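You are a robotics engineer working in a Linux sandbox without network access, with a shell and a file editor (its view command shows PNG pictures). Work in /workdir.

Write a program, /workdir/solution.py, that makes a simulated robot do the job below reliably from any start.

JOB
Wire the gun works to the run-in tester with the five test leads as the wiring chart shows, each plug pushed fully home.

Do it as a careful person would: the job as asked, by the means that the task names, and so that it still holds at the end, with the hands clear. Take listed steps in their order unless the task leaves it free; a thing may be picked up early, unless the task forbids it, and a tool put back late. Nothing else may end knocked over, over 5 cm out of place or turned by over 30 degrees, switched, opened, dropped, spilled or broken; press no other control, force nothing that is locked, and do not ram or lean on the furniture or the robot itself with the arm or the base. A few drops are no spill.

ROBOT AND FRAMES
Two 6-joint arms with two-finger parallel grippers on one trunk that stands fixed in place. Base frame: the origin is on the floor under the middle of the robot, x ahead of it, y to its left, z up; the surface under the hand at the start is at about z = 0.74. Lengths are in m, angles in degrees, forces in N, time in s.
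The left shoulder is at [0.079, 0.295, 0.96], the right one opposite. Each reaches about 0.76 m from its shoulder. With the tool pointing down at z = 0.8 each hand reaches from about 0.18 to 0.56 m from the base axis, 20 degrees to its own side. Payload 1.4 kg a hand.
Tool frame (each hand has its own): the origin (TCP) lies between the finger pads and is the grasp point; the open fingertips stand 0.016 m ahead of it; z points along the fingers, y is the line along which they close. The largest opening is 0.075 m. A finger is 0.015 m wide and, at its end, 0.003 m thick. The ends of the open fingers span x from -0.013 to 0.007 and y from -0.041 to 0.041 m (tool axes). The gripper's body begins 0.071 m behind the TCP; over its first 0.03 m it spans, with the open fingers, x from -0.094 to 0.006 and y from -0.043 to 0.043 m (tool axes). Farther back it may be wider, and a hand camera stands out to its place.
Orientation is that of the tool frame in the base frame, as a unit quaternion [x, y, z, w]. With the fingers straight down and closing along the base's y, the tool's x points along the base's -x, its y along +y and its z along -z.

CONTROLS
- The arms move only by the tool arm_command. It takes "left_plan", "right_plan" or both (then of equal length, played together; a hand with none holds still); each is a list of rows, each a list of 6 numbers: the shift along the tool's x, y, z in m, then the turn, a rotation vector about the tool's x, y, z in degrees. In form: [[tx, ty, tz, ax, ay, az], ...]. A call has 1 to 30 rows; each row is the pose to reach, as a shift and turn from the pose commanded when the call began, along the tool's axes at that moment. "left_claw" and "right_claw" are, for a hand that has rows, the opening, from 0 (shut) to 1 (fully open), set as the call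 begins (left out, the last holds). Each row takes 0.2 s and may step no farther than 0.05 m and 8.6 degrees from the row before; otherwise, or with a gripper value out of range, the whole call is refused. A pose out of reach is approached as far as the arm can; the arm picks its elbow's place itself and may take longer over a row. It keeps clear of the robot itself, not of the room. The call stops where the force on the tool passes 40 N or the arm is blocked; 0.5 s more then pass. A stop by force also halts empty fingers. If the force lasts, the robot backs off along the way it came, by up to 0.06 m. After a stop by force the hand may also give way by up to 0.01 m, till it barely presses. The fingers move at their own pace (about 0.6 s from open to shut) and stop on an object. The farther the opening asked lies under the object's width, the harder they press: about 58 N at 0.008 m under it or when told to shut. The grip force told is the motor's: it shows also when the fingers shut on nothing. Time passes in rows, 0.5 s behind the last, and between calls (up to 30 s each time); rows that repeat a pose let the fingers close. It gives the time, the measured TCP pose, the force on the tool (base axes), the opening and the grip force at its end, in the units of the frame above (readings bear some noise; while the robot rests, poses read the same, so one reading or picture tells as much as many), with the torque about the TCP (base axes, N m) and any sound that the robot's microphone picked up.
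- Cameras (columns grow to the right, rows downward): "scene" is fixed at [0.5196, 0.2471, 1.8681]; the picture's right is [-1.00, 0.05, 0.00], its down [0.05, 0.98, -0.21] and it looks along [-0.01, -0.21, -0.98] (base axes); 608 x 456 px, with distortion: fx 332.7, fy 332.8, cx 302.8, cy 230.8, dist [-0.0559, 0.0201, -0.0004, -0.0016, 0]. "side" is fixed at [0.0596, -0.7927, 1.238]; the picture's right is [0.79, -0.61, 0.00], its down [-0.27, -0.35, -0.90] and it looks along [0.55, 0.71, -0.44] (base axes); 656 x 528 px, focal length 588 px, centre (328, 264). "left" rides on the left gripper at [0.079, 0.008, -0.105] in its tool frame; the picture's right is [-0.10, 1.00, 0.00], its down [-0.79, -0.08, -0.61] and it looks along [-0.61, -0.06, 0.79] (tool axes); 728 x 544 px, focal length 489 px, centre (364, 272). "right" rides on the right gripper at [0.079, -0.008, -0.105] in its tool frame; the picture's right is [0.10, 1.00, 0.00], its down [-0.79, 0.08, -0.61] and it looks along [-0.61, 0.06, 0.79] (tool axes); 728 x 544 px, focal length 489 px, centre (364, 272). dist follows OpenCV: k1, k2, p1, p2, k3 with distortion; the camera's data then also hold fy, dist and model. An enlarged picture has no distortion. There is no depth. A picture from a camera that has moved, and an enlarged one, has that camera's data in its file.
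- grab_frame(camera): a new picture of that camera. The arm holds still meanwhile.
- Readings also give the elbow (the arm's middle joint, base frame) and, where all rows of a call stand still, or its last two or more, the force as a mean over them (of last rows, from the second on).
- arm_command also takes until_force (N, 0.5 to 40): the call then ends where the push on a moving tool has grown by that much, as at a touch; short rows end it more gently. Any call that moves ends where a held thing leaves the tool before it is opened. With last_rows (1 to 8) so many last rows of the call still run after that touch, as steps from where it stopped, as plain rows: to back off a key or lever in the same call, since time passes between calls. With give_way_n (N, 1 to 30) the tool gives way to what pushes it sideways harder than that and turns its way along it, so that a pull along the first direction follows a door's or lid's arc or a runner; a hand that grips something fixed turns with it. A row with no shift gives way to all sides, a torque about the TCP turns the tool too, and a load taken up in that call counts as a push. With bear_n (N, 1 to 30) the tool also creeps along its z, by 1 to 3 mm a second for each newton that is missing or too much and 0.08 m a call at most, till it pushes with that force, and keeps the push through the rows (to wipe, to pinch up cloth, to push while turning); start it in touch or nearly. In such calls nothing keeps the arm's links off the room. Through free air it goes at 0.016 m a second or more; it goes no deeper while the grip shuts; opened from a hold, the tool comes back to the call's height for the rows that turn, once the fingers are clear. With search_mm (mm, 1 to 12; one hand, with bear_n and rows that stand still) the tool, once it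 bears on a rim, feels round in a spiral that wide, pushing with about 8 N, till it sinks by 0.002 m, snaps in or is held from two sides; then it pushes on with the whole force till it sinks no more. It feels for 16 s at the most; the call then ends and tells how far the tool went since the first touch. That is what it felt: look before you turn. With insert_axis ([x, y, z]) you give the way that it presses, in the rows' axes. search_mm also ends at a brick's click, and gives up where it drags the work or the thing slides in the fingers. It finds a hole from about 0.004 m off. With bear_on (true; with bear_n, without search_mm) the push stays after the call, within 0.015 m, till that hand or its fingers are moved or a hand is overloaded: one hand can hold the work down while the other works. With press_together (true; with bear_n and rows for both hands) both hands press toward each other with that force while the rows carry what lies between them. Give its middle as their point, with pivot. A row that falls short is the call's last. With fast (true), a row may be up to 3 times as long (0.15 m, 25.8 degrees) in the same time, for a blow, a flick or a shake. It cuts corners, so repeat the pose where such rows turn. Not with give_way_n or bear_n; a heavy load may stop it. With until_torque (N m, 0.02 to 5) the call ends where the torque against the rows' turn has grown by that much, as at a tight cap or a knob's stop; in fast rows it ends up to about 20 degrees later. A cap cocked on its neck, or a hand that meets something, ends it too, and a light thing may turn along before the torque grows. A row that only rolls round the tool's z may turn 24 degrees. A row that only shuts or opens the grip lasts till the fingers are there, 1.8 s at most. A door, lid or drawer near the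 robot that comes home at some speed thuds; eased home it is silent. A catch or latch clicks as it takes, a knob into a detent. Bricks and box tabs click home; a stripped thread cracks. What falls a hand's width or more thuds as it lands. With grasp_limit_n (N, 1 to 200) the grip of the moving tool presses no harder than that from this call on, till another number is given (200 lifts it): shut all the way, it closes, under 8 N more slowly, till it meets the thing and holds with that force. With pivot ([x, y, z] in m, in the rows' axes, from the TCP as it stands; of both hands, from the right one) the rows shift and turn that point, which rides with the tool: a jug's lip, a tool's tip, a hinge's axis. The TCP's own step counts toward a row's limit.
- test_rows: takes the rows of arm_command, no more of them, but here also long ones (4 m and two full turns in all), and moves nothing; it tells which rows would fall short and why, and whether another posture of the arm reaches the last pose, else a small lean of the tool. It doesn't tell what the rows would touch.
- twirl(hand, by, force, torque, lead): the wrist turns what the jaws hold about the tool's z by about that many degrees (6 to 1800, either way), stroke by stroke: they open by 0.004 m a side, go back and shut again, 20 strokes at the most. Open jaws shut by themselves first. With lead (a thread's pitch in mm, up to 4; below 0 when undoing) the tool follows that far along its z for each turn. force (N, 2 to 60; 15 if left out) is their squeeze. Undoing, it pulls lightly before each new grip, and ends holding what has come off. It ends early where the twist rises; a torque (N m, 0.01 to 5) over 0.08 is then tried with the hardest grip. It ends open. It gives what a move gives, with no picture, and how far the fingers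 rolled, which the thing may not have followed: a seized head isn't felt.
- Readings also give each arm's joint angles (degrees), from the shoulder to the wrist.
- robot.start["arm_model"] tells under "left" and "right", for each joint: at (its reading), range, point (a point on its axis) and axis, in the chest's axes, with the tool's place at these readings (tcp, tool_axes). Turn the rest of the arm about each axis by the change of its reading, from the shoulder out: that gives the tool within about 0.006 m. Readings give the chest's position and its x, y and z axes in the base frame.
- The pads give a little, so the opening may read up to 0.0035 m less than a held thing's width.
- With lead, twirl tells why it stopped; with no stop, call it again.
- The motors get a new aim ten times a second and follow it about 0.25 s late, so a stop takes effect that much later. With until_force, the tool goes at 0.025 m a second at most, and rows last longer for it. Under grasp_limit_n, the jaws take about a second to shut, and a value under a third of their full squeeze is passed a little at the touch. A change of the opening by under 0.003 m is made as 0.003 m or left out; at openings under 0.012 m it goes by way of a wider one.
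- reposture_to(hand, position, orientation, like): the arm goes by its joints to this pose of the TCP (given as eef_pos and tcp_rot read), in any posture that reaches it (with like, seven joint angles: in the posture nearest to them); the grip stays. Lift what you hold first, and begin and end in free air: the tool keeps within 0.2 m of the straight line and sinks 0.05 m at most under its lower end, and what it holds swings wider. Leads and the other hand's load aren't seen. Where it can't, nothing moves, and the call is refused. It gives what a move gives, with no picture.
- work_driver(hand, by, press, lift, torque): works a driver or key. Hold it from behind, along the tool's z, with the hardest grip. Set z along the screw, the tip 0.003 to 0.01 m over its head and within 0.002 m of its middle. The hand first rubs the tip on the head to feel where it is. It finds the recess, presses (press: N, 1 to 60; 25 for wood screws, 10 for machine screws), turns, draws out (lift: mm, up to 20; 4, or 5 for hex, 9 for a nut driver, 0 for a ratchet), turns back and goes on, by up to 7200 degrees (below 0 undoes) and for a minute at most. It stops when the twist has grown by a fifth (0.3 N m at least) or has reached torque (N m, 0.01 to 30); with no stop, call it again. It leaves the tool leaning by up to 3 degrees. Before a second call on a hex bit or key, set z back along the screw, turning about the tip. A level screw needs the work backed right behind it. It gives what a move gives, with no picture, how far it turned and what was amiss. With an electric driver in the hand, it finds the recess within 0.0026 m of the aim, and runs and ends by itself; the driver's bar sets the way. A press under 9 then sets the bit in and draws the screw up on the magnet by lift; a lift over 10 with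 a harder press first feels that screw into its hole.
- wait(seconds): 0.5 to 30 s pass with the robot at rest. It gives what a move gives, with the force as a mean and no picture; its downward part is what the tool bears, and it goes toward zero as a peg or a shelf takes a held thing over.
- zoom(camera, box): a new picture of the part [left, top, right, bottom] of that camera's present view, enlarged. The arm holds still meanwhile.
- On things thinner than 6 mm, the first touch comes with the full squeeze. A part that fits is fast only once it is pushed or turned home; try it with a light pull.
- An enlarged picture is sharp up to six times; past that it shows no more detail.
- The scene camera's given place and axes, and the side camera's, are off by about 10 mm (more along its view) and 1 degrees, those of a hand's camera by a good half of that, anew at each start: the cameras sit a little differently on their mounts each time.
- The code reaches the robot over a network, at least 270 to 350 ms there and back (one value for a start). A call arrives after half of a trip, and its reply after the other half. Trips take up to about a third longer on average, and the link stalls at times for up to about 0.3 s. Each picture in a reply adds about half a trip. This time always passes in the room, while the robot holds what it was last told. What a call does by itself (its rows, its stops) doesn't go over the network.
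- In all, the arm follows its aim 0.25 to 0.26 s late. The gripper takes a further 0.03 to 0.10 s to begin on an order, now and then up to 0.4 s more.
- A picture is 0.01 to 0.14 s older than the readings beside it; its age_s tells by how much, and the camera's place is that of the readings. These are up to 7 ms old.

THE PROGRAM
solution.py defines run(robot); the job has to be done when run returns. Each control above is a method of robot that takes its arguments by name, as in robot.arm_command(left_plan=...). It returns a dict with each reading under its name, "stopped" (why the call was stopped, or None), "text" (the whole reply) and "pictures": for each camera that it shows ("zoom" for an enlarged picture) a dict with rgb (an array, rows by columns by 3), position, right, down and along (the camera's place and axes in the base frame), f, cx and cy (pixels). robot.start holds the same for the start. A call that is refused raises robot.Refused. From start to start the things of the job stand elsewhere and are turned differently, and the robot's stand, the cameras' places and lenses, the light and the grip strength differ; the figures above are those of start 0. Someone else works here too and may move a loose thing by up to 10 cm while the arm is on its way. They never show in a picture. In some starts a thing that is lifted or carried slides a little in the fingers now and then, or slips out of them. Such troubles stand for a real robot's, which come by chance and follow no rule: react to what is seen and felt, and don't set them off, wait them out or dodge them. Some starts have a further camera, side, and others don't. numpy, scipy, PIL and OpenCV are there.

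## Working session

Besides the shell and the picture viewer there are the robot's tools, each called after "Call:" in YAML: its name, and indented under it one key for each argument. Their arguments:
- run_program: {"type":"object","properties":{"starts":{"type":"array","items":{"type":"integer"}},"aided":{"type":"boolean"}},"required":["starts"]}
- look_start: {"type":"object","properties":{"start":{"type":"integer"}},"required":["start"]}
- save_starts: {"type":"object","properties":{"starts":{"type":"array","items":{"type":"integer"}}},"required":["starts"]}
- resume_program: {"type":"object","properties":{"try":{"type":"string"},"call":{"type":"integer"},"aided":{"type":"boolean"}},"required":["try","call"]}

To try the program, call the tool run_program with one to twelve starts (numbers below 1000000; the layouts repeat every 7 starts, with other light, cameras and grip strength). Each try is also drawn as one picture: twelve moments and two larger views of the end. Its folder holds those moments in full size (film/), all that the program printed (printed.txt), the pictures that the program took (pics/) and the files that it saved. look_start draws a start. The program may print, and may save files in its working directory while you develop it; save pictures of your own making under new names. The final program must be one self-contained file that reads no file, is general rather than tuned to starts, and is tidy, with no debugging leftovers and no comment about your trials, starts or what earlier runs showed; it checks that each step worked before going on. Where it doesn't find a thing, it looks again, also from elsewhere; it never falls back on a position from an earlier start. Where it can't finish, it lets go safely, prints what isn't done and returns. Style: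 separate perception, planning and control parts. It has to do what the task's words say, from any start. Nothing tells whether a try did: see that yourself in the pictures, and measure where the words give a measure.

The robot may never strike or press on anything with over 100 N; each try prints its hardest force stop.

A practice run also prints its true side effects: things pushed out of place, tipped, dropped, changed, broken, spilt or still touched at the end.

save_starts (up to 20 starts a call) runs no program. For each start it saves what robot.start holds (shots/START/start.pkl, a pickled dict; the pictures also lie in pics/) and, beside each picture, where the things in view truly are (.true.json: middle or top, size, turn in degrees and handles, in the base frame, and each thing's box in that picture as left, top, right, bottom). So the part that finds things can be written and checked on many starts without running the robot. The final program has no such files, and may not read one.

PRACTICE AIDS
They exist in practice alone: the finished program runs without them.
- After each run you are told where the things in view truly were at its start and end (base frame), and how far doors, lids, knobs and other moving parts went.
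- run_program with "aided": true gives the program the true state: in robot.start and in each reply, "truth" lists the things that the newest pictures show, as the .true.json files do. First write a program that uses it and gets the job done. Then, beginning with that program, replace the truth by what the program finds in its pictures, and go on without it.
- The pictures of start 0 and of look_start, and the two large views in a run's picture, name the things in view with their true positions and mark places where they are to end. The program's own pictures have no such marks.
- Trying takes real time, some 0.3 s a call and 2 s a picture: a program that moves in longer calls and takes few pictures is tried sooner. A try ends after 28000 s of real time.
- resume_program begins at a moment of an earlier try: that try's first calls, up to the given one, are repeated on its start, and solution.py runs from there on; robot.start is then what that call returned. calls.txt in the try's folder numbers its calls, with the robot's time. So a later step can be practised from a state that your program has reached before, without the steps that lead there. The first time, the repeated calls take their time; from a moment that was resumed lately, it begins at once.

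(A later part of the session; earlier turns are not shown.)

```bash
cd /workdir; cat st.sh cl.sh maps.py dev.py; ./st.sh 032_start112 | tail -60
```

```text
#!/bin/bash
# steps only
for r in "$@"; do echo "== $r"; awk '/^STATE/{c=$5} /^STEP/{sub(/STEP/,c);gsub(/ +/," ");gsub(/\[ /,"[");gsub(/ \]/,"]");sub(/ \[[-0-9, ]*\] t/," t");sub(/ t [0-9.]*$/,"");printf "\n%s",$0} /> entered/{n++;printf " e%s",($3=="["?$4:$3)} /> pressed/{printf " P%d%s",$3,($4=="heard:"?"!":"")} /> gap/{printf " g%s%s",($6=="["?$7:$6),($4<=0.3?"?":"")} /^PRINT/{sub(/PRINT (Trying again, as the)?/,"");printf " <%s>",$0} /^[a-zA-Z.]*(Error|Setback|Unfinished|Refused|Interrupt)/{printf "\n%s",$0} /^END/{printf "\n%s",$0}' runs/$r/log.txt | sed -E 's/ e\[/ e/g;s/ g\[/ g/g;s/(0\.[0-9]{2})[0-9]+/\1/g;s/plug_in/IN/;s/ left/ L/g;s/ right/ R/g;s/True /r/;s/False /f/;s/gun works/gun/g;s/hand was stopped on its way/stopped/g;s/is no longer where it was/gone/g;s/cannot be made out/unseen/g;s/Left for later, as/LATER/g;s/0\.([0-9]{2})/.\1/g'; echo; done
#!/bin/bash
# cl.sh run from to : log lines by call number
awk -v a=$2 -v b=$3 '{if(match($1,/^c[0-9]+$/))c=substr($1,2)+0} c>=a&&c<=b' runs/$1/log.txt | grep -v ' picture ' | sed -E 's/ +/ /g;s/\[ /[/g;s/ \]/]/g;s/ g=[0-9.]+//;s/ t=[0-9.]+//;s/\(right hand\)|\(left hand\)//;s/; the commanded pose is now the measured one//;s/0\.([0-9]{3})[0-9]/.\1/g;s/(left|right) hand out of reach, approached as far as the arm can/REACH/' | cut -c1-${W:-200}
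import sys,glob,cv2,numpy as np
# maps.py run cols calls...   (crop of the work area)
run=sys.argv[1];cols=int(sys.argv[2]);ims=[]
for c in sys.argv[3:]:
    r,c=(c.split(':') if ':' in c else (run,c))
    f=glob.glob(f'/workdir/runs/{r}/map{int(c):04d}*.png')[0];im=cv2.imread(f)[40:,30:-30];im=cv2.resize(im,None,fx=.55,fy=.55,interpolation=cv2.INTER_AREA)
    cv2.putText(im,f.split('/')[-1][3:-4],(200,14),0,.5,(0,255,255),1);ims.append(im)
while len(ims)%cols:ims.append(ims[0]*0)
cv2.imwrite('/workdir/tmp/a.png',np.vstack([np.hstack(ims[i:i+cols]) for i in range(0,len(ims),cols)]))
"""Development harness: logs calls, stores shots, saves and restores state."""
import pickle,os,time,re,traceback
import core
from core import *
np.set_printoptions(precision=4,suppress=True,linewidth=200)
MM=np.array([1e3,1e3,1e3,57.3,57.3,57.3])
_log=None
def log(*a):
    global _log
    if _log is None:_log=open('log.txt','w')
    print(*a,file=_log,flush=True)
def load(f): return pickle.load(open(f,'rb'))
class Rec:
    def __init__(s,r,start=None):
        s.r=r;s.start=start or r.start;s.Refused=r.Refused;s.n=0;s.last=r.start;s.pics=0;s.truth=None
    def __getattr__(s,name):
        def call(**kw):
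            s.n+=1;rep=getattr(s.r,name)(**kw)
            if 'time_s' in rep and 'left_eef_pos' in rep: s.last=rep
            if rep.get('truth'): s.truth=rep['truth']
            return rep
        return call
_play=Arm.play
def play(s,commands,opening=None,**o):
    ok=_play(s,commands,opening,**o);r=s.robot.last;P=s.pose;e=pose_error(s.read,commands[-1])*MM
    log(f"  c{s.robot.n} t={r['time_s']} {s.hand[0]} n={len(commands)} {P[:3,3]} {tool_angles(P[:3,:3]).round(1)} e={e.round(1)} F={s.force} gap={s.gap} g={r[s.hand+'_grip_force']} {o or ''}"+('' if ok else ' || '+str(r['stopped']))+''.join(' || '+l for l in r['text'].split('\n') if re.search('sound|click|thud|heard|went since|short',l)))
    return ok
Arm.play=play
_shoot=Arm.shoot
def shoot(s,*a):
    shot=_shoot(s,*a);k=s.robot.pics;s.robot.pics+=1
    pickle.dump(dict(shot=shot,camera=s.model.camera(shot),tool=s.pose,mount=s.model.mount,balance=s.balance,truth=getattr(s.robot,'truth',None)),open(f'p{k:03d}.pkl','wb'))
    cv2.imwrite(f'p{k:03d}.jpg',shot.picture['rgb'][:,:,::-1]);log(f'  c{s.robot.n} picture {k}')
    return shot
Arm.shoot=shoot
def fixed(rec,cam,point=None,w=200):
    if point is None: p=rec.grab_frame(camera=cam)['pictures'][cam]
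    else:
        p=rec.start['pictures'][cam];u,v=View(p,reported_camera(p),1).project(point);H,W=p['rgb'].shape[:2];h=w*H/W
        u=np.clip(u,w/2,W-w/2);v=np.clip(v,h/2,H-h/2);p=rec.zoom(camera=cam,box=[int(u-w/2),int(v-h/2),int(u+w/2),int(v+h/2)])['pictures']['zoom']
    k=rec.pics;rec.pics+=1;cv2.imwrite(f'p{k:03d}.jpg',p['rgb'][:,:,::-1]);log(f'  c{rec.n} picture {k} {cam}')
def save(name,rec,arms,**more):
    st={h:{k:v for k,v in vars(a).items() if k!='robot'} for h,a in arms.items()}
    pickle.dump((rec.n,rec.start,st,more),open(name+'.state','wb'));log(f'STATE {name} at call {rec.n}')
def restore(robot,f):
    n,start,st,more=load(f);rec=Rec(robot,start);rec.n=n;arms={}
    for h in HANDS:
        a=arms[h]=Arm.__new__(Arm);a.sounds='';a.frame=start['pictures'][h];vars(a).update(st[h]);a.robot=rec
    return rec,arms,more
def vload(f):
    d=load(f);return View(d['shot'].picture,d['camera'],d['balance']),d
WIRING={c:{'tester':t,'gun works':g} for c,t,g in (('brown',0,1),('blue',1,0),('green',2,3),('red',3,4),('yellow',4,2))}
PAL=np.array([(0,0,0),(150,150,150),(230,230,230),(30,70,130),(255,60,0),(0,170,0),(0,0,255),(0,220,255)],np.uint8)
def draw_bench(b,f,plugs=True,paths=()):
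    im=PAL[b.cells+3].copy();im[b.top==0]//=3;im=cv2.resize(im,None,fx=1.5,fy=1.5,interpolation=cv2.INTER_NEAREST)
    px=lambda p:tuple(np.int32((np.asarray(p)[:2]-PLACES[0,0])/CELL*1.5)[::-1].tolist())
    for (n,c),L in list(b.found.items()):
        if n==0:
            for s,P in list(b.loose_plugs(c)) if plugs else []: cv2.arrowedLine(im,px(apply(P,[-.03,0,0])),px(apply(P,[.03,0,0])),(255,0,255),1,cv2.LINE_AA)
    for path in paths:
        for a,c in zip(path,path[1:]): cv2.arrowedLine(im,px(a),px(c),(255,255,0),1,cv2.LINE_AA,0,.08)
    cv2.imwrite(f,im[::-1,::-1][60:460,40:-40])
class FakeRobot:
    def __init__(s): s.start={};s.Refused=Exception
def offline(run,name='scan',pics=None):
    import glob
    rec,arms,m=restore(FakeRobot(),f'{run}/{name}.state');b=Bench(m['panels'],WIRING)
    for f in sorted(glob.glob(f'{run}/p*.pkl'))[-10:] if pics is None else [f'{run}/p{k:03d}.pkl' for k in pics]:
        v,d=vload(f)
        for part in gripper_parts(d['shot'].gap)[:-1]: v.hide(part,d['tool'])
        v.hidden=cv2.dilate(v.hidden,np.ones((3,3)));b.absorb(v)
    b.outline_top()
    return arms,b
def fmt(w):
    return (np.asarray(w)*MM).round(1) if isinstance(w,np.ndarray) and w.shape==(6,) else w
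core.note=lambda *w:log('    >',*map(fmt,w))
core.print=lambda *w:(log('PRINT',*w),print(*w))
def hook(name):
    f=getattr(Job,name)
    def g(s,colour,arm,plug,*a):
        rec=arm.robot;tag=f's{rec.n}'
        save(tag,rec,s.arms,panels=s.bench.panels,seated=s.bench.seated,top=s.bench.top,floor=s.bench.floor,active=s.active and s.active.hand)
        log('STEP',name,colour,arm.hand,plug[:2,3],round(yaw_of(plug[:,0])),*((a[0].reverse,a[0].tilt,'->',a[1][-1][:2,3],[round(yaw_of(P[:,0])) for P in a[1]]) if name!='plug_in' else a),'t',rec.last['time_s'])
        draw_bench(s.bench,f'map{rec.n:04d}{name[:4]}.png',True,[[plug[:3,3]]+[P[:3,3] for P in a[1]]] if name!='plug_in' else ())
        if rec.n>rec.limit: raise KeyboardInterrupt
        return f(s,colour,arm,plug,*a)
    setattr(Job,name,g)
hook('plug_in');hook('drag');hook('pull')
def main(robot,state=None,limit=5000):
    try:
        if state:
            rec,arms,m=restore(robot,state);b=Bench(m['panels'],WIRING);b.seated=m.get('seated',set());b.top=m.get('top',b.top);b.floor=m.get('floor',b.floor)
        else:
            rec=Rec(robot);arms={h:Arm(rec,h) for h in HANDS};m={};P,L=survey(arms);W=read_chart(arms,P,L);log('WIRING OK' if W==WIRING else f'WIRING WRONG {W}');b=Bench(P,W);save('survey',rec,arms,panels=b.panels)
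        rec.limit=limit;job=Job(arms,b);job.active=arms.get(m.get('active'));undone=job.wire()
        if job.active: park(job.active)
        log('END',undone)
    except BaseException: log(traceback.format_exc())
== 032_start112

84 drag blue L [.36 .26] -166 r12 -> [.39 .06]
102 IN blue L [.39 .08] -97 tester P8 e11.7 P15! g0.9
138 drag blue L [.29 .32] -159 r3 -> [.39 0.1]
153 IN blue L [.39 .09] -96 gun P8 e11.7 P15! g0.
200 drag brown R [.36 -.29] 180 r12 -> [.37 -.08]
215 IN brown R [.37 -.08] 102 gun P8! P15! g1.2
257 drag brown R [.33 -.34] 158 r3 -> [.35 -.08]
272 IN brown R [.35 -.07] 100 tester P8 e10.3 P15! g0.6
319 drag green L [.43 .31] -179 r3 -> [.35 .06] < L hand is held back.>
338 drag green L [.43 .31] -179 r3 -> [.37 .04] < green plug has moved out of reach.>
352 drag green L [.44 .29] 174 r33 -> [.41 .56]
369 IN green L [.40 .55] 101 tester P8 e10.7 P15! g0.3
420 pull green L [.34 .22] 146 r3 -> [.26 -.08]
454 pull green L [.31 .20] 144 r3 -> [.26 -.08]
478 drag green L [.25 .10] 114 r3 -> [.41 .02]
503 drag green R [.41 .04] 89 f3 -> [.33 0.1]
520 IN green R [.33 .10] 103 gun P8 e11.6 P15! g0.9
567 drag red R [.37 -.38] 174 r3 -> [.35 -.16]
593 drag red R [.36 -.43] 176 r3 -> [.53 -.34]
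618 drag red R [.34 -.18] 139 r3 -> [.43 -.46]
633 IN red R [.42 -.45] -83 gun P8! P15! g0.8
667 drag red R [.35 -.35] 143 r3 -> [.27 -.16]
682 IN red R [.26 -.16] 113 tester P8 e10.3 P15! g0.6
729 drag yellow L [.45 .46] -177 r3 -> [.27 .16]
744 IN yellow L [.41 .23] -86 tester P8! P15! g-0.4
806 pull yellow L [.26 .07] 168 r3 -> [.36 -.04]
856 pull yellow L [.21 -.01] -158 f22 -> [.38 .18]
907 pull yellow R [.24 .12] -151 r3 -> [0.4 -0.1] < R hand is held back.>
954 pull yellow L [.28 .10] 157 r3 -> [.38 -.06]
1006 pull yellow L [.23 .00] -140 f3 -> [.36 .16] < L stopped.>
1049 pull yellow L [.26 .03] -176 r3 -> [.36 .12]
1099 pull yellow L [.29 .10] 154 r12 -> [.38 -.02] < yellow lead gone.> <LATER no plug of the yellow lead can be taken.> g0.2 g0.3 g0. g0.1 g-0.4 g0. g0.1 g0.3 g0.
1170 pull yellow L [.28 .11] 167 r3 -> [.38 -.04] < yellow lead gone.> <LATER no plug of the yellow lead can be taken.> g0.2 g0.3 g0.1 g0.1 g-0.3 g0. g0.1 g0.3 g0. P0 P0 P0 P0!
1278 IN yellow L [.26 .52] 65 tester P8! P15! g-0.6
1341 pull yellow L [.26 .09] 164 r3 -> [.36 -.04]
1391 pull yellow L [.21 -.00] -160 f22 -> [.38 .18]
1442 pull yellow R [.24 .12] -163 r3 -> [0.4 -0.1] < R hand is held back.>
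1495 pull yellow L [.21 -.04] -161 f12 -> [.36 0.2] < yellow lead gone.>
1540 pull yellow L [.23 -.03] -153 f3 -> [.36 .16]
KeyboardInterrupt
```

```bash
cd /workdir; export OMP_NUM_THREADS=1; python3 maps.py 032_start112 3 729 744 806 856 907 954 1006 1049 1099; ls runs/032_start112 | grep -v '^p[0-9]' | grep -v state | grep -v map; ls runs/032_start112/film
```

```text
calls.txt
film
film.png
log.txt
pics
printed.txt
solution.py
00_0s.png
01_53s.png
02_131s.png
03_225s.png
04_366s.png
05_714s.png
06_890s.png
07_1217s.png
08_1512s.png
09_1866s.png
10_2551s.png
11_2689s.png
```

View /workdir/tmp/a.png

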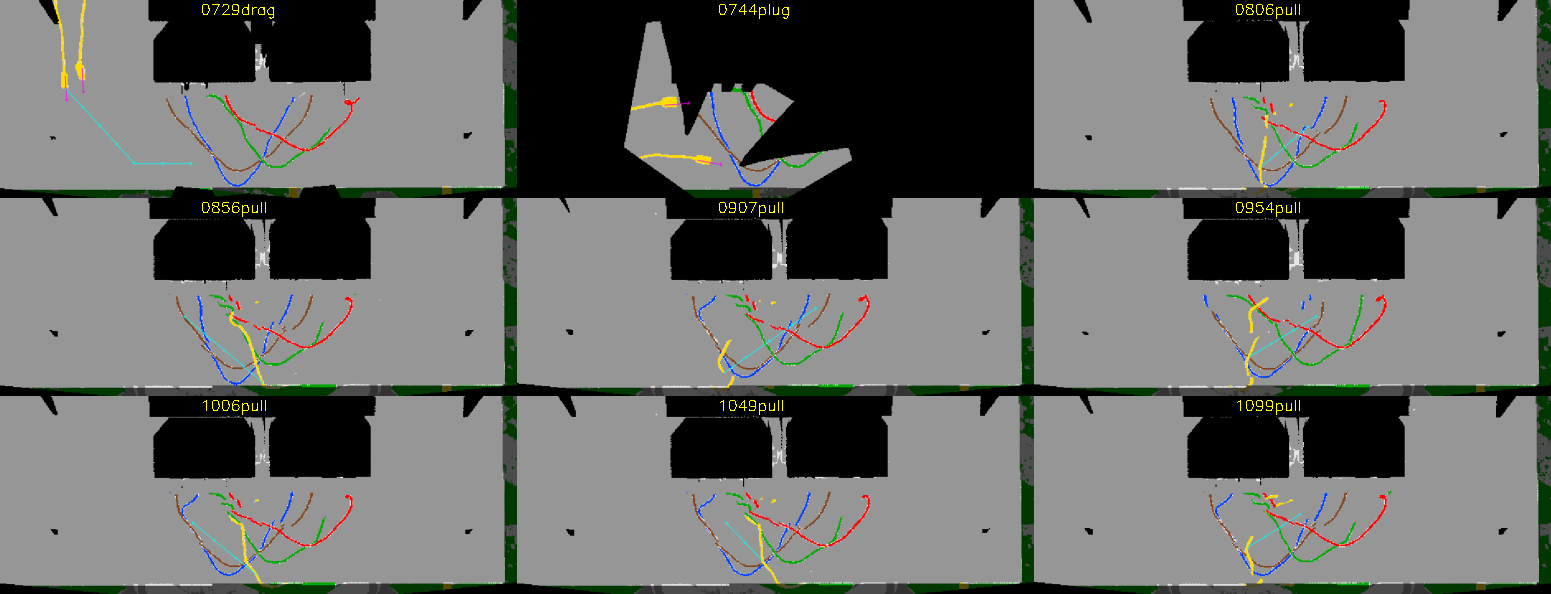

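```bash
cd /workdir; export OMP_NUM_THREADS=1; ./st.sh 032_start108 029_start5 | cut -c1-170
```

```text
== 032_start108

80 drag brown R [.39 -.30] -177 r22 -> [.39 -.06]
95 IN brown R [.39 -.06] 92 gun P8 e11.6 P15! g1.1
131 drag brown R [.22 -.40] -158 r3 -> [.33 -.08]
146 IN brown R [.33 -.07] 101 tester P8 e10.8 P15! g-0.2
193 drag blue L [.39 .32] 165 r12 -> [.39 .02]
208 IN blue L [.39 .02] -92 tester P8 e13.8 P15! g0.9
244 drag blue L [.40 .36] 173 r3 -> [.37 -.02]
259 IN blue L [.38 -.02] -64 gun P8 e11.6 P15! g0.9
306 drag green L [.50 .36] -178 r3 -> [.37 .06]
332 drag green L [.37 .05] -105 r3 -> [.39 -.02]
347 IN green L [.40 -.01] -83 tester P8 e10.9 P15! g1.3
388 drag green L [.47 .46] 147 r3 -> [.35 .06]
406 IN green L [.36 .06] -75 gun P8 < green plug unseen.>
461 pull green R [.38 -.17] 170 r22 -> [0.3 -.22] < green lead gone.>
503 pull green R [.36 -.16] 163 r12 -> [.26 -.18] < green lead would not follow.>
556 pull green L [.27 -.10] 127 r3 -> [.28 0.2] < green lead would not follow.>
599 pull green L [.34 -.12] 145 r22 -> [0.3 0.1] < green lead gone.>
633 pull green L [.33 -.11] 145 r12 -> [.28 0.1] < green lead gone.>
667 pull green L [.29 -.11] 140 r12 -> [.26 .12] < green lead would not follow.>
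710 pull green L [.32 -.10] 144 r12 -> [.28 .12] < green lead gone.> <LATER the green lead would not go into the gun.>
736 drag red R [.48 -.46] -153 r3 -> [.39 -.24]
763 drag red R [.36 -.23] 147 r12 -> [.45 -.48]
778 IN red R [.43 -.47] -118 gun P8 e11.9 P15! g0.7
814 IN red R [.50 -.56] -90 tester P8 e0.9 P8 e10. P15! g0.8
895 drag yellow L [.44 .49] 153 r3 -> [.31 0.2]
920 IN yellow L [.46 .54] 114 tester P8 e9.9 P15! g0.8
992 pull yellow R [.23 .11] 154 r3 -> [.38 -0.1] <LATER no plug of the yellow lead can be taken.> g0.1 g0.1 g0.2 g-0.5 g-0. g0. g0. g0.2
1068 pull green L [.28 -.11] 126 r12 -> [.26 .26] < green lead would not follow.>
1110 pull green R [.34 -.12] 146 r3 -> [.26 -.16] < green lead gone.>
1152 pull green L [.26 -.08] 122 r3 -> [.26 .28] < green lead would not follow.>
1195 pull green L [.33 -.11] 147 r12 -> [.26 .18] < green lead gone.>
1229 pull green L [.28 -.10] 125 r3 -> [.26 .24] < green lead would not follow.>
1273 pull green L [.25 -.06] 133 r3 -> [.26 .28] < green lead would not follow.>
1316 pull green L [.27 -.07] 122 r3 -> [.26 .26] < green lead would not follow.>
1359 pull green L [.25 -.04] 122 r3 -> [.26 .26] < green lead would not follow.>
1402 pull green L [.25 -.02] 96 r3 -> [.26 .18] < green lead would not follow.> <LATER the green lead would not go into the gun.>
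1454 pull yellow R [.25 .04] -177 r3 -> [.42 -.06] < R hand is held back.> <LATER no plug of the yellow lead can be taken.> g0.1 g0.1 g-0. g-0.4 g-0. g0. g0.1 g0.1 P0 P0 
1578 pull green L [.26 -.10] 122 r3 -> [.26 .34]
KeyboardInterrupt
== 029_start5

84 drag blue L [.40 0.3] 155 r22 -> [.27 .56]
120 IN blue L [.26 .55] 124 tester P8 e11.8 P15! g1.2
157 drag blue L [.35 .22] -133 r3 -> [.39 0.]
181 drag blue L [.39 .00] -81 f12 -> [.35 -.12]
203 IN blue L [.35 -.11] -76 gun P8 e11.3 P15! g0.9
262 drag brown R [.39 -.34] 170 r3 -> [.39 -.12]
288 drag brown L [.38 -.12] 118 r33 -> [.35 -.02]
314 drag brown L [.34 -.04] 127 r3 -> [.33 0.1]
340 drag brown L [.32 .07] 118 r3 -> [.29 .16]
355 IN brown R [.32 .09] 122 gun P8 e11.6 P15! g1.1
396 drag brown R [.34 -.28] -176 r3 -> [.37 0.1]
420 drag brown L [.37 .10] 103 r3 -> [.29 .08]
435 IN brown R [.28 .07] 76 tester < R hand is held back.>
461 IN brown R [.28 .07] 75 tester P8 e11.5 P15 P18 P21! g-1.8 g-2.1 P15 P18 P21 P25 g-2.9 P15 P18 P21 P25 g-1.9
547 drag green L [.45 .39] 169 r3 -> [.29 .06] < L hand is held back.>
572 IN green L [.30 .06] -113 tester P8 e11.4 P15! g1.2
610 drag green L [.27 .22] 159 r3 -> [.29 -.06]
625 IN green L [.31 -.05] -93 gun P8 e10.7 P15! g0.9
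674 drag yellow L [.33 .50] -168 r3 -> [.53 .34]
690 IN yellow L [.53 .34] -88 tester < L hand is held back.>
711 IN yellow L [.53 .34] -91 tester P8 e10.6 P15! g0.9
748 IN yellow L [.32 .51] 81 gun P8 e10.7 P15! g1.
797 pull red L [.35 -.02] 77 r3 -> [.26 .16]
832 drag red R [.26 -.04] -107 r3 -> [.31 -.44]
867 IN red R [.32 -.37] -67 gun P8 e13.2 P15! g0.8
915 IN red R [.33 .18] 84 tester P8 e11.8 P15! g0.4 g0.2 g0.1 g0.1 g0.2 g0.3 g-2.7 P15 P18 P21 P25 g-2.3 P15 P18 P21 P25 g-2. g0.2 g0.1 g0.1 g-0.1 g0.3 g-0. g0.2 g0.2 g0.
END []
```

```bash
cd /workdir; export OMP_NUM_THREADS=1; W=170 ./cl.sh 032_start108 420 440; grep -n 'picture' runs/032_start108/log.txt | awk '{c=substr($2,2)+0} c>=424&&c<=436' ; cat sheet.py
```

```text
 > panel 145 [0.1 0.3 0.4 0.1 0. 0.]
 > zoom 0.32 [-0.2 0.2 0.3 -0.1 -0. -0.2]
 c422 l n=3 [.418 -.197 .783] [-0.2 35.4 -19.9] e=[2.2 -0.9 1.2 0.2 -0.2 0.1] F=[-5.1 7.5 0.9] gap=.012 
 > tip [-8.5 0.6 2.2 0.1 0.2 -0.2]
 c423 l n=3 [.423 -.197 .781] [-0. 35.6 -20.] e=[2.3 -0.9 0.8 0.2 -0.2 0.1] F=[-1.4 2. 0.7] gap=.012 
 > tip [-2.9 0.4 0.4 0. 0. 0.1]
 c424 l n=3 [.429 -.197 .781] [-0.1 35.5 -20.] e=[1.8 -1. 1.1 0.2 -0.1 0.1] F=[-6.5 9.2 1.6] gap=.012 
 > tip [2.5 -0.1 0.2 0. 0.1 -0.]
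 c425 l n=16 [.435 -0.199 .781] [-0.3 34.5 -20.7] e=[0.3 -1.9 1.4 -0.5 0.8 -0.4] F=[0.4 2.1 -1.2] gap=.012 
 > pressed 8.0 [8.7 -1.6 -0.2 -0.7 1. -0.5]
 > zoom 0.18 [-0.1 -0.2 0.1 0.1 0.1 -0.3]
PRINT Trying again, as the green plug cannot be made out.
 c427 l n=3 [.434 -.200 .779] [0.5 37.8 -23.7] e=[27.7 -2.4 -1.4 -3. -3.1 1.9] F=[8.8 -6.5 -3.9] gap=.012 
 c428 l n=3 [.436 -.199 .779] [0.6 37.9 -23.6] e=[3.1 1.8 -0.4 0.1 -0.2 0.3] F=[-2.9 3.9 0.4] gap=.012 
 c429 l n=21 [0.437 -.197 .784] [0.8 35.5 -25.] e=[84. -284.7 13.6 -24.2 18.1 73.1] F=[-5.3 7.6 -1.8] gap=.013 || stopped in row 6 : the force on the tool passed its limi
 c430 l n=2 [.436 -.196 0.784] [-0.3 35.8 -24.3] e=[-0.2 0.7 -0.5 0.7 -0.3 -0.9] F=[0.1 -1.7 -0.9] gap=.028 
 c431 l n=4 [.418 -.194 .822] [-1.3 36.1 -23.2] e=[0.7 1.6 -1. 1.1 -0.3 -1.] F=[1.8 -3.2 -1.] gap=.028 
 c432 l n=19 [.270 .421 .956] [-1.1 -9.3 1.1] e=[10.4 2.3 16.6 1.1 -0.8 -1.] F=[-1. -1.3 -1.1] gap=.074 
 c433 l n=3 [.279 0.424 .971] [-1.8 -8.6 2.1] e=[9.8 1.4 15.4 1. -0.8 -0.9] F=[-0.8 0.8 -1.1] gap=.074 
 c435 l n=5 [.372 .479 .970] [-0.3 -0.2 0.8] e=[2.3 0.4 1. 0.8 0.2 -0.2] F=[-3.3 -1.9 -1.5] gap=0.0 
 c437 l n=5 [.447 .402 0.961] [-0.1 7.5 0.3] e=[-1.9 2. 1. 0.3 0.4 -0.1] F=[-4. -1.2 -0.6] gap=.074 
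 c439 l n=8 [.380 .161 .970] [-0.2 0.1 0.] e=[0.6 0.4 0.3 -0. -0.1 -0.3] F=[-2.4 1.2 -0.9] gap=0.0 
576:  c426 picture 160
586:  c434 picture 161
588:  c436 picture 162
import sys,cv2,numpy as np
# usage: sheet.py cols width files...
cols=int(sys.argv[1]);w=int(sys.argv[2]);h=int(w*544/728)
ims=[]
for f in sys.argv[3:]:
    im=cv2.imread(f);s=min(w/im.shape[1],h/im.shape[0]);im=cv2.resize(im,None,fx=s,fy=s,interpolation=cv2.INTER_AREA)
    c=np.zeros((h,w,3),np.uint8);c[:im.shape[0],:im.shape[1]]=im[:h,:w]
    cv2.putText(c,f.split('/')[-1][:-4],(3,14),0,.5,(0,255,255),1);ims.append(c)
while len(ims)%cols:ims.append(ims[0]*0)
cv2.imwrite('/workdir/tmp/a.png',np.vstack([np.hstack(ims[i:i+cols]) for i in range(0,len(ims),cols)]))
```

```bash
cd /workdir; export OMP_NUM_THREADS=1; r=runs/032_start108; python3 sheet.py 3 440 $r/p155.jpg $r/p158.jpg $r/p159.jpg $r/p160.jpg $r/p154.jpg $r/p156.jpg; W=170 ./cl.sh 032_start108 406 421 | grep '>'; grep -h '> zoom' runs/032_start*/log.txt | awk '{print $3}' | sort -n | head -40 | tr '\n' ' '; grep -h '> zoom' runs/032_start*/log.txt | wc -l
```

```text
 > zoom 0.91 [-0.4 -0.5 0.8 -0.7 2.3 0.3]
 > zoom 0.91 [0.2 0.4 0.1 0.6 0.3 0.]
 > grasp [0.7 2.4 0.2 0.7 2.8 0.1]
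 > zoom 0.32 [-0.4 -0.4 0.3 0. -0.1 -0.]
 > panel 147 [-0.3 -0.1 0.5 0.1 -0.1 -0.1]
 > tip [-16.2 1.5 3.1 0.4 -0.2 -0.1]
 > panel 145 [0.1 0.3 0.4 0.1 0. 0.]
 > zoom 0.32 [-0.2 0.2 0.3 -0.1 -0. -0.2]
0.06 0.13 0.18 0.23 0.24 0.26 0.28 0.28 0.29 0.29 0.3 0.3 0.31 0.31 0.31 0.31 0.31 0.31 0.32 0.32 0.32 0.32 0.32 0.32 0.32 0.32 0.32 0.33 0.33 0.33 0.33 0.33 0.33 0.33 0.33 0.33 0.33 0.33 0.33 0.33 746
```

View /workdir/tmp/a.png

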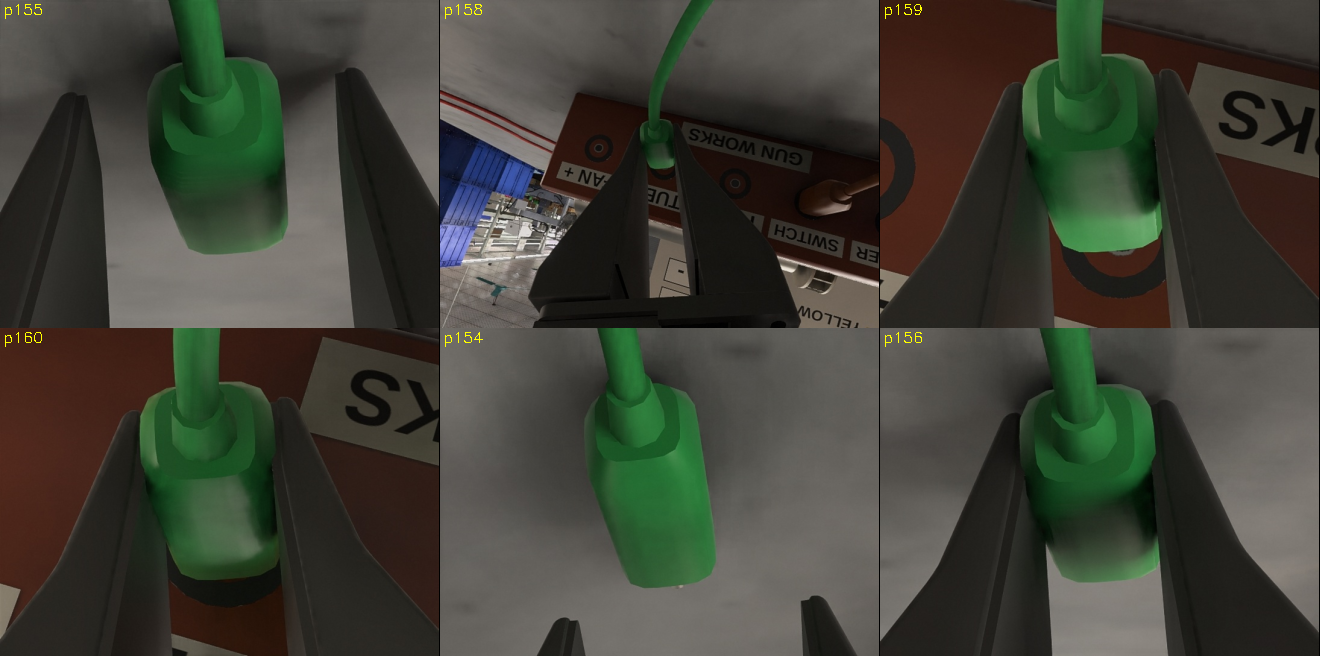

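```bash
cd /workdir; export OMP_NUM_THREADS=1; for r in runs/032_start*; do grep -B9 'held back' $r/log.txt | grep -v picture | sed -E 's/ +/ /g;s/\[ /[/g;s/ \]/]/g;s/ g=[0-9.]+//;s/ t=[0-9.]+//;s/0\.([0-9]{3})[0-9]/.\1/g;s/ F=.*//' | cut -c1-110 | sed "1s|^|== $r\n|"; done | head -150
```

```text
== runs/032_start107
 c144 r n=14 [.395 -0.434 .814] [28.9 2.8 -0.5] e=[2.6 -0.4 4.2 -0.4 -0.2 0.]
 c146 r n=3 [.393 -.434 .781] [25.3 2.9 -0.4] e=[2.4 1.1 2.6 -0.3 -0.2 0.4]
 > zoom 0.86 [-1.3 0.6 -9.3 3.8 -6.2 3.1]
 c148 r n=3 [.394 -.435 .755] [27.3 2.8 -0.] e=[0.4 -0.8 4.3 -0.4 0. -0.1]
 c149 r n=3 [.394 -.435 .754] [27.4 2.8 -0.] e=[-0.5 -2.1 12.4 -0.5 0.2 -0.3]
 c150 r n=3 [.394 -.435 .753] [27.5 2.8 -0.] e=[-0.9 -3.1 18.1 -0.6 0.3 -0.5]
 c151 r n=3 [.394 -.435 .755] [27.4 2.6 -0.1] e=[-0.3 -0.6 1.5 -0.1 0.1 -0.1]
PRINT Trying again, as the right hand is held back.
--
 c164 r n=14 [.395 -.434 .813] [28.5 2.8 -0.5] e=[2.6 -0.8 3.8 -0.4 -0.2 -0.1]
 c166 r n=3 [.392 -.435 .782] [24.9 3. -0.4] e=[2.3 0.9 3. -0.3 -0.3 0.4]
 > zoom 0.83 [-1.3 0.1 -9.7 4.5 -5.3 3.3]
 c168 r n=3 [.394 -.436 0.755] [26.9 2.8 -0.] e=[0.6 -1.8 5. -0.3 -0.1 -0.3]
 c169 r n=3 [.395 -.436 .754] [27.1 2.7 -0.1] e=[1.2 -3.4 13.6 -0.5 0.1 -0.6]
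 c170 r n=3 [.395 -.435 .753] [27.5 2.5 -0.4] e=[1.5 -4.9 19.8 -1.1 0.2 -0.5]
 c171 r n=3 [.395 -.436 .755] [27.4 2.4 -0.5] e=[-0.1 -1. 1.9 -0.1 0.1 -0.1]
PRINT Trying again, as the right hand is held back.
== runs/032_start108
STATE s1454 at call 1454
STEP pull yellow right [.251 .044] -177 True 3 -> [0.42 -0.06] [-155, -125, -70] t 2471.2
 c1455 l n=11 [.270 .460 .948] [-0.3 -0.3 0.2] e=[0.8 0.5 -1.9 0.2 0.2 -0.2]
 c1456 r n=17 [.262 .041 .809] [2.5 1.8 -0.] e=[-3.4 -2.7 2.4 -0.1 1.1 -0.2]
 c1458 r n=3 [.260 .030 .776] [2.6 2.2 0.1] e=[-4.1 -1.8 4.5 0.1 0.7 -0.3]
 c1459 r n=3 [.262 .029 .759] [3. 2.1 -0.3] e=[-6.9 -4.9 6.6 -0.3 1.5 -0.2]
 c1460 r n=3 [.263 .029 .757] [3.1 2.1 -0.5] e=[-9.5 -7.6 15.2 -0.9 2.4 0.]
 c1461 r n=3 [.261 .027 .759] [3. 1.4 -0.2] e=[-2.2 -1.9 1.9 0.2 0.7 -0.1]
PRINT Trying again, as the right hand is held back.
== runs/032_start109
STEP plug_in brown right [.384 -.088] 73 tester t 541.2
 c296 r n=20 [.376 -.113 .811] [72.6 32.9 -0.5] e=[0.7 0.6 1.9 -0.2 -0.5 -0.2]
 c298 r n=3 [.374 -.113 .782] [72.9 32.9 -0.1] e=[-0.1 0.7 2.4 -0.2 -0.1 -0.1]
 > zoom 0.86 [2.4 -0.2 0.8 1.5 -1.5 -0.1]
 c300 r n=3 [.379 -.111 .767] [73. 33.5 -0.6] e=[2.1 2.3 7.6 0.1 -0.8 0.1]
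 c301 r n=3 [.382 -.107 0.763] [72.7 35. -0.8] e=[8.2 7.9 15.2 1.8 -2.1 0.1]
 c302 r n=3 [0.383 -.106 .763] [72.9 35.3 -0.8] e=[0. 1.6 1. 0.3 -0.1 0.2]
PRINT Trying again, as the right hand is held back.
--
 c315 r n=21 [.385 -.109 .811] [74.2 33. -0.3] e=[0.7 1.2 2. -0.1 -0.3 -0.1]
 c317 r n=3 [.386 -.108 .781] [74.2 33.1 -0.2] e=[1.4 0.6 1.7 -0. -0.3 0.2]
 > zoom 0.74 [0. -0.1 1. 1. -2.3 -0.]
 c319 r n=3 [.389 -.107 .767] [74.1 33.6 -0.8] e=[4.4 1.7 6.4 0.3 -1.2 0.3]
 c320 r n=3 [0.393 -.106 .761] [74. 34.1 -1.3] e=[11. 5.2 12.1 1.1 -2.8 0.3]
 c321 r n=3 [0.393 -.106 .759] [74. 34. -1.3] e=[16.5 7.8 14.3 1.6 -4. 0.4]
 c322 r n=3 [.394 -.106 .760] [74.2 34.1 -1.6] e=[0.9 0.5 1.1 0. -0.3 0.2]
PRINT Trying again, as the right hand is held back.
--
 c335 r n=19 [.385 -.102 .813] [73.6 22.1 -0.2] e=[-0.6 0.4 3.4 -0. -0.3 -0.2]
 c337 r n=3 [.385 -.102 .782] [74. 22.1 -0.] e=[-0.5 0.2 2.1 0. -0.1 -0.2]
 > zoom 0.82 [1.3 0.1 0.2 0.7 -1.8 0.2]
 c339 r n=3 [.390 -.100 .765] [74.2 22.6 -0.7] e=[2.6 1.7 5.1 0.4 -0.9 -0.2]
 c340 r n=3 [.394 -0.1 .759] [74.3 23. -1.4] e=[10.4 3.4 9.7 1. -2.5 -0.2]
 c341 r n=3 [.394 -0.099 0.759] [74.4 22.9 -1.4] e=[15.7 6.9 12.6 1.4 -3.8 0.1]
 c342 r n=3 [.396 -0.099 .759] [74.4 23. -1.6] e=[1.9 0. 0.8 0.1 -0.2 -0.]
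PRINT Trying again, as the right hand is held back.
--
 c355 r n=19 [.385 -0.103 .812] [72.6 21.8 -0.4] e=[-0.2 -0.2 2.8 -0.3 -0.4 -0.1]
 c357 r n=3 [.385 -.101 .781] [72.9 21.8 -0.3] e=[0.3 -0. 1.6 -0.3 -0.3 -0.1]
 > zoom 0.82 [0.7 0.3 0.5 1.1 -1.1 0.1]
 c359 r n=3 [.388 -.100 .765] [73.1 22.6 -0.5] e=[2.9 1. 4.7 0.1 -0.9 -0.]
 c360 r n=3 [.391 -.098 .759] [73.1 23. -1.3] e=[8.3 4.5 9.1 0.8 -2.4 0.1]
 c361 r n=3 [.391 -.099 .758] [73. 22.6 -0.8] e=[13.1 6.6 11.2 1.1 -3.1 0.2]
 c362 r n=3 [.393 -.098 .759] [73.1 22.9 -1.3] e=[1.8 0. 0.8 0.1 -0.5 0.1]
PRINT Trying again, as the right hand is held back.
== runs/032_start112
STEP drag green left [.436 .313] -179 True 3 -> [0.35 0.06] [-163, -153, -147, -116, -106] t 552.6
 c320 l n=12 [.451 .312 0.812] [0.9 3.2 -0.1] e=[0.5 -0.9 2.7 -0.2 -0.2 -0.1]
 c322 l n=3 [0.452 0.313 .781] [0.9 3.4 0.] e=[0.4 -0.8 2.6 -0. -0.4 -0.]
 > zoom 0.91 [-1.9 0.6 -3.7 -0.3 2.2 0.6]
 c324 l n=3 [.452 .312 0.766] [1.2 2.5 -0.1] e=[-1.9 -1.3 10.8 -0.1 0.1 -0.2]
 c325 l n=3 [.452 .312 .764] [1.2 2.5 -0.2] e=[-3.5 -1.9 25. -0.3 0.6 -0.5]
 c326 l n=3 [.452 .312 .766] [1.3 2.5 -0.2] e=[0.1 -0.5 1.9 0. 0. 0.]
PRINT Trying again, as the left hand is held back.
--
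STATE s907 at call 907
STEP pull yellow right [.242 .124] -151 True 3 -> [0.4 -0.1] [-119, -94, -78, -43] t 1649.8
 c908 l n=11 [.270 0.458 .950] [-0.4 -0.3 0.8] e=[0.2 -1.8 0.4 0.8 0.2 -0.3]
 c909 r n=19 [.256 .132 0.814] [28.8 3.2 0.5] e=[1. 1.3 6.7 0.6 0.1 -0.2]
 c911 r n=3 [.253 .118 .770] [29. 2.3 -0.1] e=[-2.5 -0.1 -1.7 -0.3 0.5 -0.2]
 c912 r n=3 [.257 .121 .765] [29.6 3.7 0.5] e=[-2. 3. 6.9 0.4 0.2 0.3]
 c913 r n=3 [.258 .120 0.761] [28.9 3.3 0.5] e=[-0.8 5.2 18.5 1. 0.2 0.2]
 c914 r n=3 [0.258 .121 .763] [29. 3.3 0.6] e=[-0.4 0.6 2.7 0.1 0. 0.1]
PRINT Trying again, as the right hand is held back.
--
 c1447 r n=3 [.270 0.109 .762] [17.2 3.1 0.2] e=[-4.3 -0.1 0.3 -0.5 0.3 0.2]
 c1448 r n=3 [.270 .108 .761] [17.2 3. 0.3] e=[-5.1 -0. 12.7 -0.2 0.4 0.2]
 c1449 r n=2 [0.272 0.104 .761] [17.5 2.6 -0.7] e=[-3.2 -5. 12.3 -1.3 0.5 0.5]
 c1450 r n=3 [.270 .100 .777] [17.5 1.8 -1.5] e=[-0.8 -4. -8.8 -0.9 0.5 -0.2]
 c1451 r n=22 [0.386 -0.08 .778] [133.6 4.2 -0.4] e=[-3.5 9. 0.9 1.2 0.5 0.6]
 c1452 r n=3 [.388 -.080 .772] [133.5 3. -0.5] e=[3. -0.5 4.7 0.4 -0.4 -0.1]
 c1453 r n=3 [.393 -.076 .757] [133.7 2.9 -2.] e=[9.9 3.6 9.2 1.7 -1.9 -0.]
 c1454 r n=3 [.391 -.077 .754] [133.9 2.5 -1.3] e=[15.5 6.5 10.4 2.3 -3.2 0.3]
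 c1455 r n=3 [.394 -.077 .756] [134.4 2.1 -1.7] e=[2.7 -0.4 2.2 -0. -0.6 0.4]
PRINT Trying again, as the right hand is held back.
```

```bash
cd /workdir; export OMP_NUM_THREADS=1; ./st.sh 032_start109 | cut -c1-150 | head -20; W=170 ./cl.sh 032_start109 315 323; grep 'picture' runs/032_start109/log.txt | awk '{c=substr($1,2)+0} c>=296&&c<=360' | tr '\n' ' '; grep 'picture' runs/032_start107/log.txt | awk '{c=substr($1,2)+0} c>=144&&c<=168' | tr '\n' ' '
```

```text
== 032_start109

80 drag blue L [.36 .27] 152 r3 -> [.41 .04]
106 drag blue L [.40 .04] -111 f3 -> [.37 -.08]
121 IN blue L [.36 -.08] -101 tester P8 e11.7 P15! g1.3
157 drag blue L [.24 .34] 113 r3 -> [.35 .44]
172 IN blue L [.34 .44] 92 gun P8 e10.7 P15! g0.9
219 drag brown R [.39 -.29] -168 r22 -> [.35 -0.1]
244 drag brown R [.29 -.36] -159 r3 -> [.29 -.08]
259 IN brown R [.28 -.07] 110 gun P8 e11. P15! g1.3
295 IN brown R [.38 -.08] 73 tester < R hand is held back.>
314 IN brown R [.39 -.08] 74 tester < R hand is held back.>
334 drag brown R [.39 -.08] 74 f22 -> [.39 .06] < R hand is held back.>
354 drag brown R [.39 -.08] 73 f22 -> [.39 .06] < R hand is held back.>
385 pull brown R [.37 -.13] 46 f3 -> [.28 -.22]
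408 IN brown R [.33 -.24] 0 tester P8! P15! g0.4
465 drag green L [.39 .39] 157 r3 -> [.31 .12]
480 IN green L [.30 .12] -112 tester P8 e11.8 P15! g1.2
518 IN green L [.36 .50] 114 gun P8 e9.6 P15! g0.5
565 drag red R [.41 -.45] -169 r3 -> [.35 -.22]
 c315 r n=21 [.385 -.109 .811] [74.2 33. -0.3] e=[0.7 1.2 2. -0.1 -0.3 -0.1] F=[-0.4 0.4 1.4] gap=.049 
 c317 r n=3 [.386 -.108 .781] [74.2 33.1 -0.2] e=[1.4 0.6 1.7 -0. -0.3 0.2] F=[-1.4 -0.1 1.2] gap=.028 
 > zoom 0.74 [0. -0.1 1. 1. -2.3 -0.]
 c319 r n=3 [.389 -.107 .767] [74.1 33.6 -0.8] e=[4.4 1.7 6.4 0.3 -1.2 0.3] F=[0.2 -0.8 4.] gap=.028 
 c320 r n=3 [0.393 -.106 .761] [74. 34.1 -1.3] e=[11. 5.2 12.1 1.1 -2.8 0.3] F=[-1.3 -1.5 4.2] gap=.028 
 c321 r n=3 [0.393 -.106 .759] [74. 34. -1.3] e=[16.5 7.8 14.3 1.6 -4. 0.4] F=[-0.4 -0.7 3.3] gap=.028 
 c322 r n=3 [.394 -.106 .760] [74.2 34.1 -1.6] e=[0.9 0.5 1.1 0. -0.3 0.2] F=[-0.3 0.3 -0.1] gap=.028 
PRINT Trying again, as the right hand is held back.
 c323 r n=2 [.394 -.106 .760] [74.2 34.1 -1.6] e=[0.9 0.5 1.1 0. -0.3 0.2] F=[0.1 -0.4 -0.1] gap=.028 
  c297 picture 115   c299 picture 116   c306 picture 117   c308 picture 118   c310 picture 119   c312 picture 120   c314 picture 121   c316 picture 122   c318 picture 123   c326 picture 124   c328 picture 125   c330 picture 126   c332 picture 127   c334 picture 128   c336 picture 129   c338 picture 130   c346 picture 131   c348 picture 132   c350 picture 133   c352 picture 134   c354 picture 135   c356 picture 136   c358 picture 137   c145 picture 56   c147 picture 57   c155 picture 58   c157 picture 59   c159 picture 60   c161 picture 61   c163 picture 62   c165 picture 63   c167 picture 64 
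```

```bash
cd /workdir; export OMP_NUM_THREADS=1; r=runs/032_start109; s=runs/032_start107; python3 sheet.py 3 460 $r/p122.jpg $r/p123.jpg $r/p124.jpg $s/p056.jpg $s/p057.jpg $s/p064.jpg
```

```text
(no output)
```

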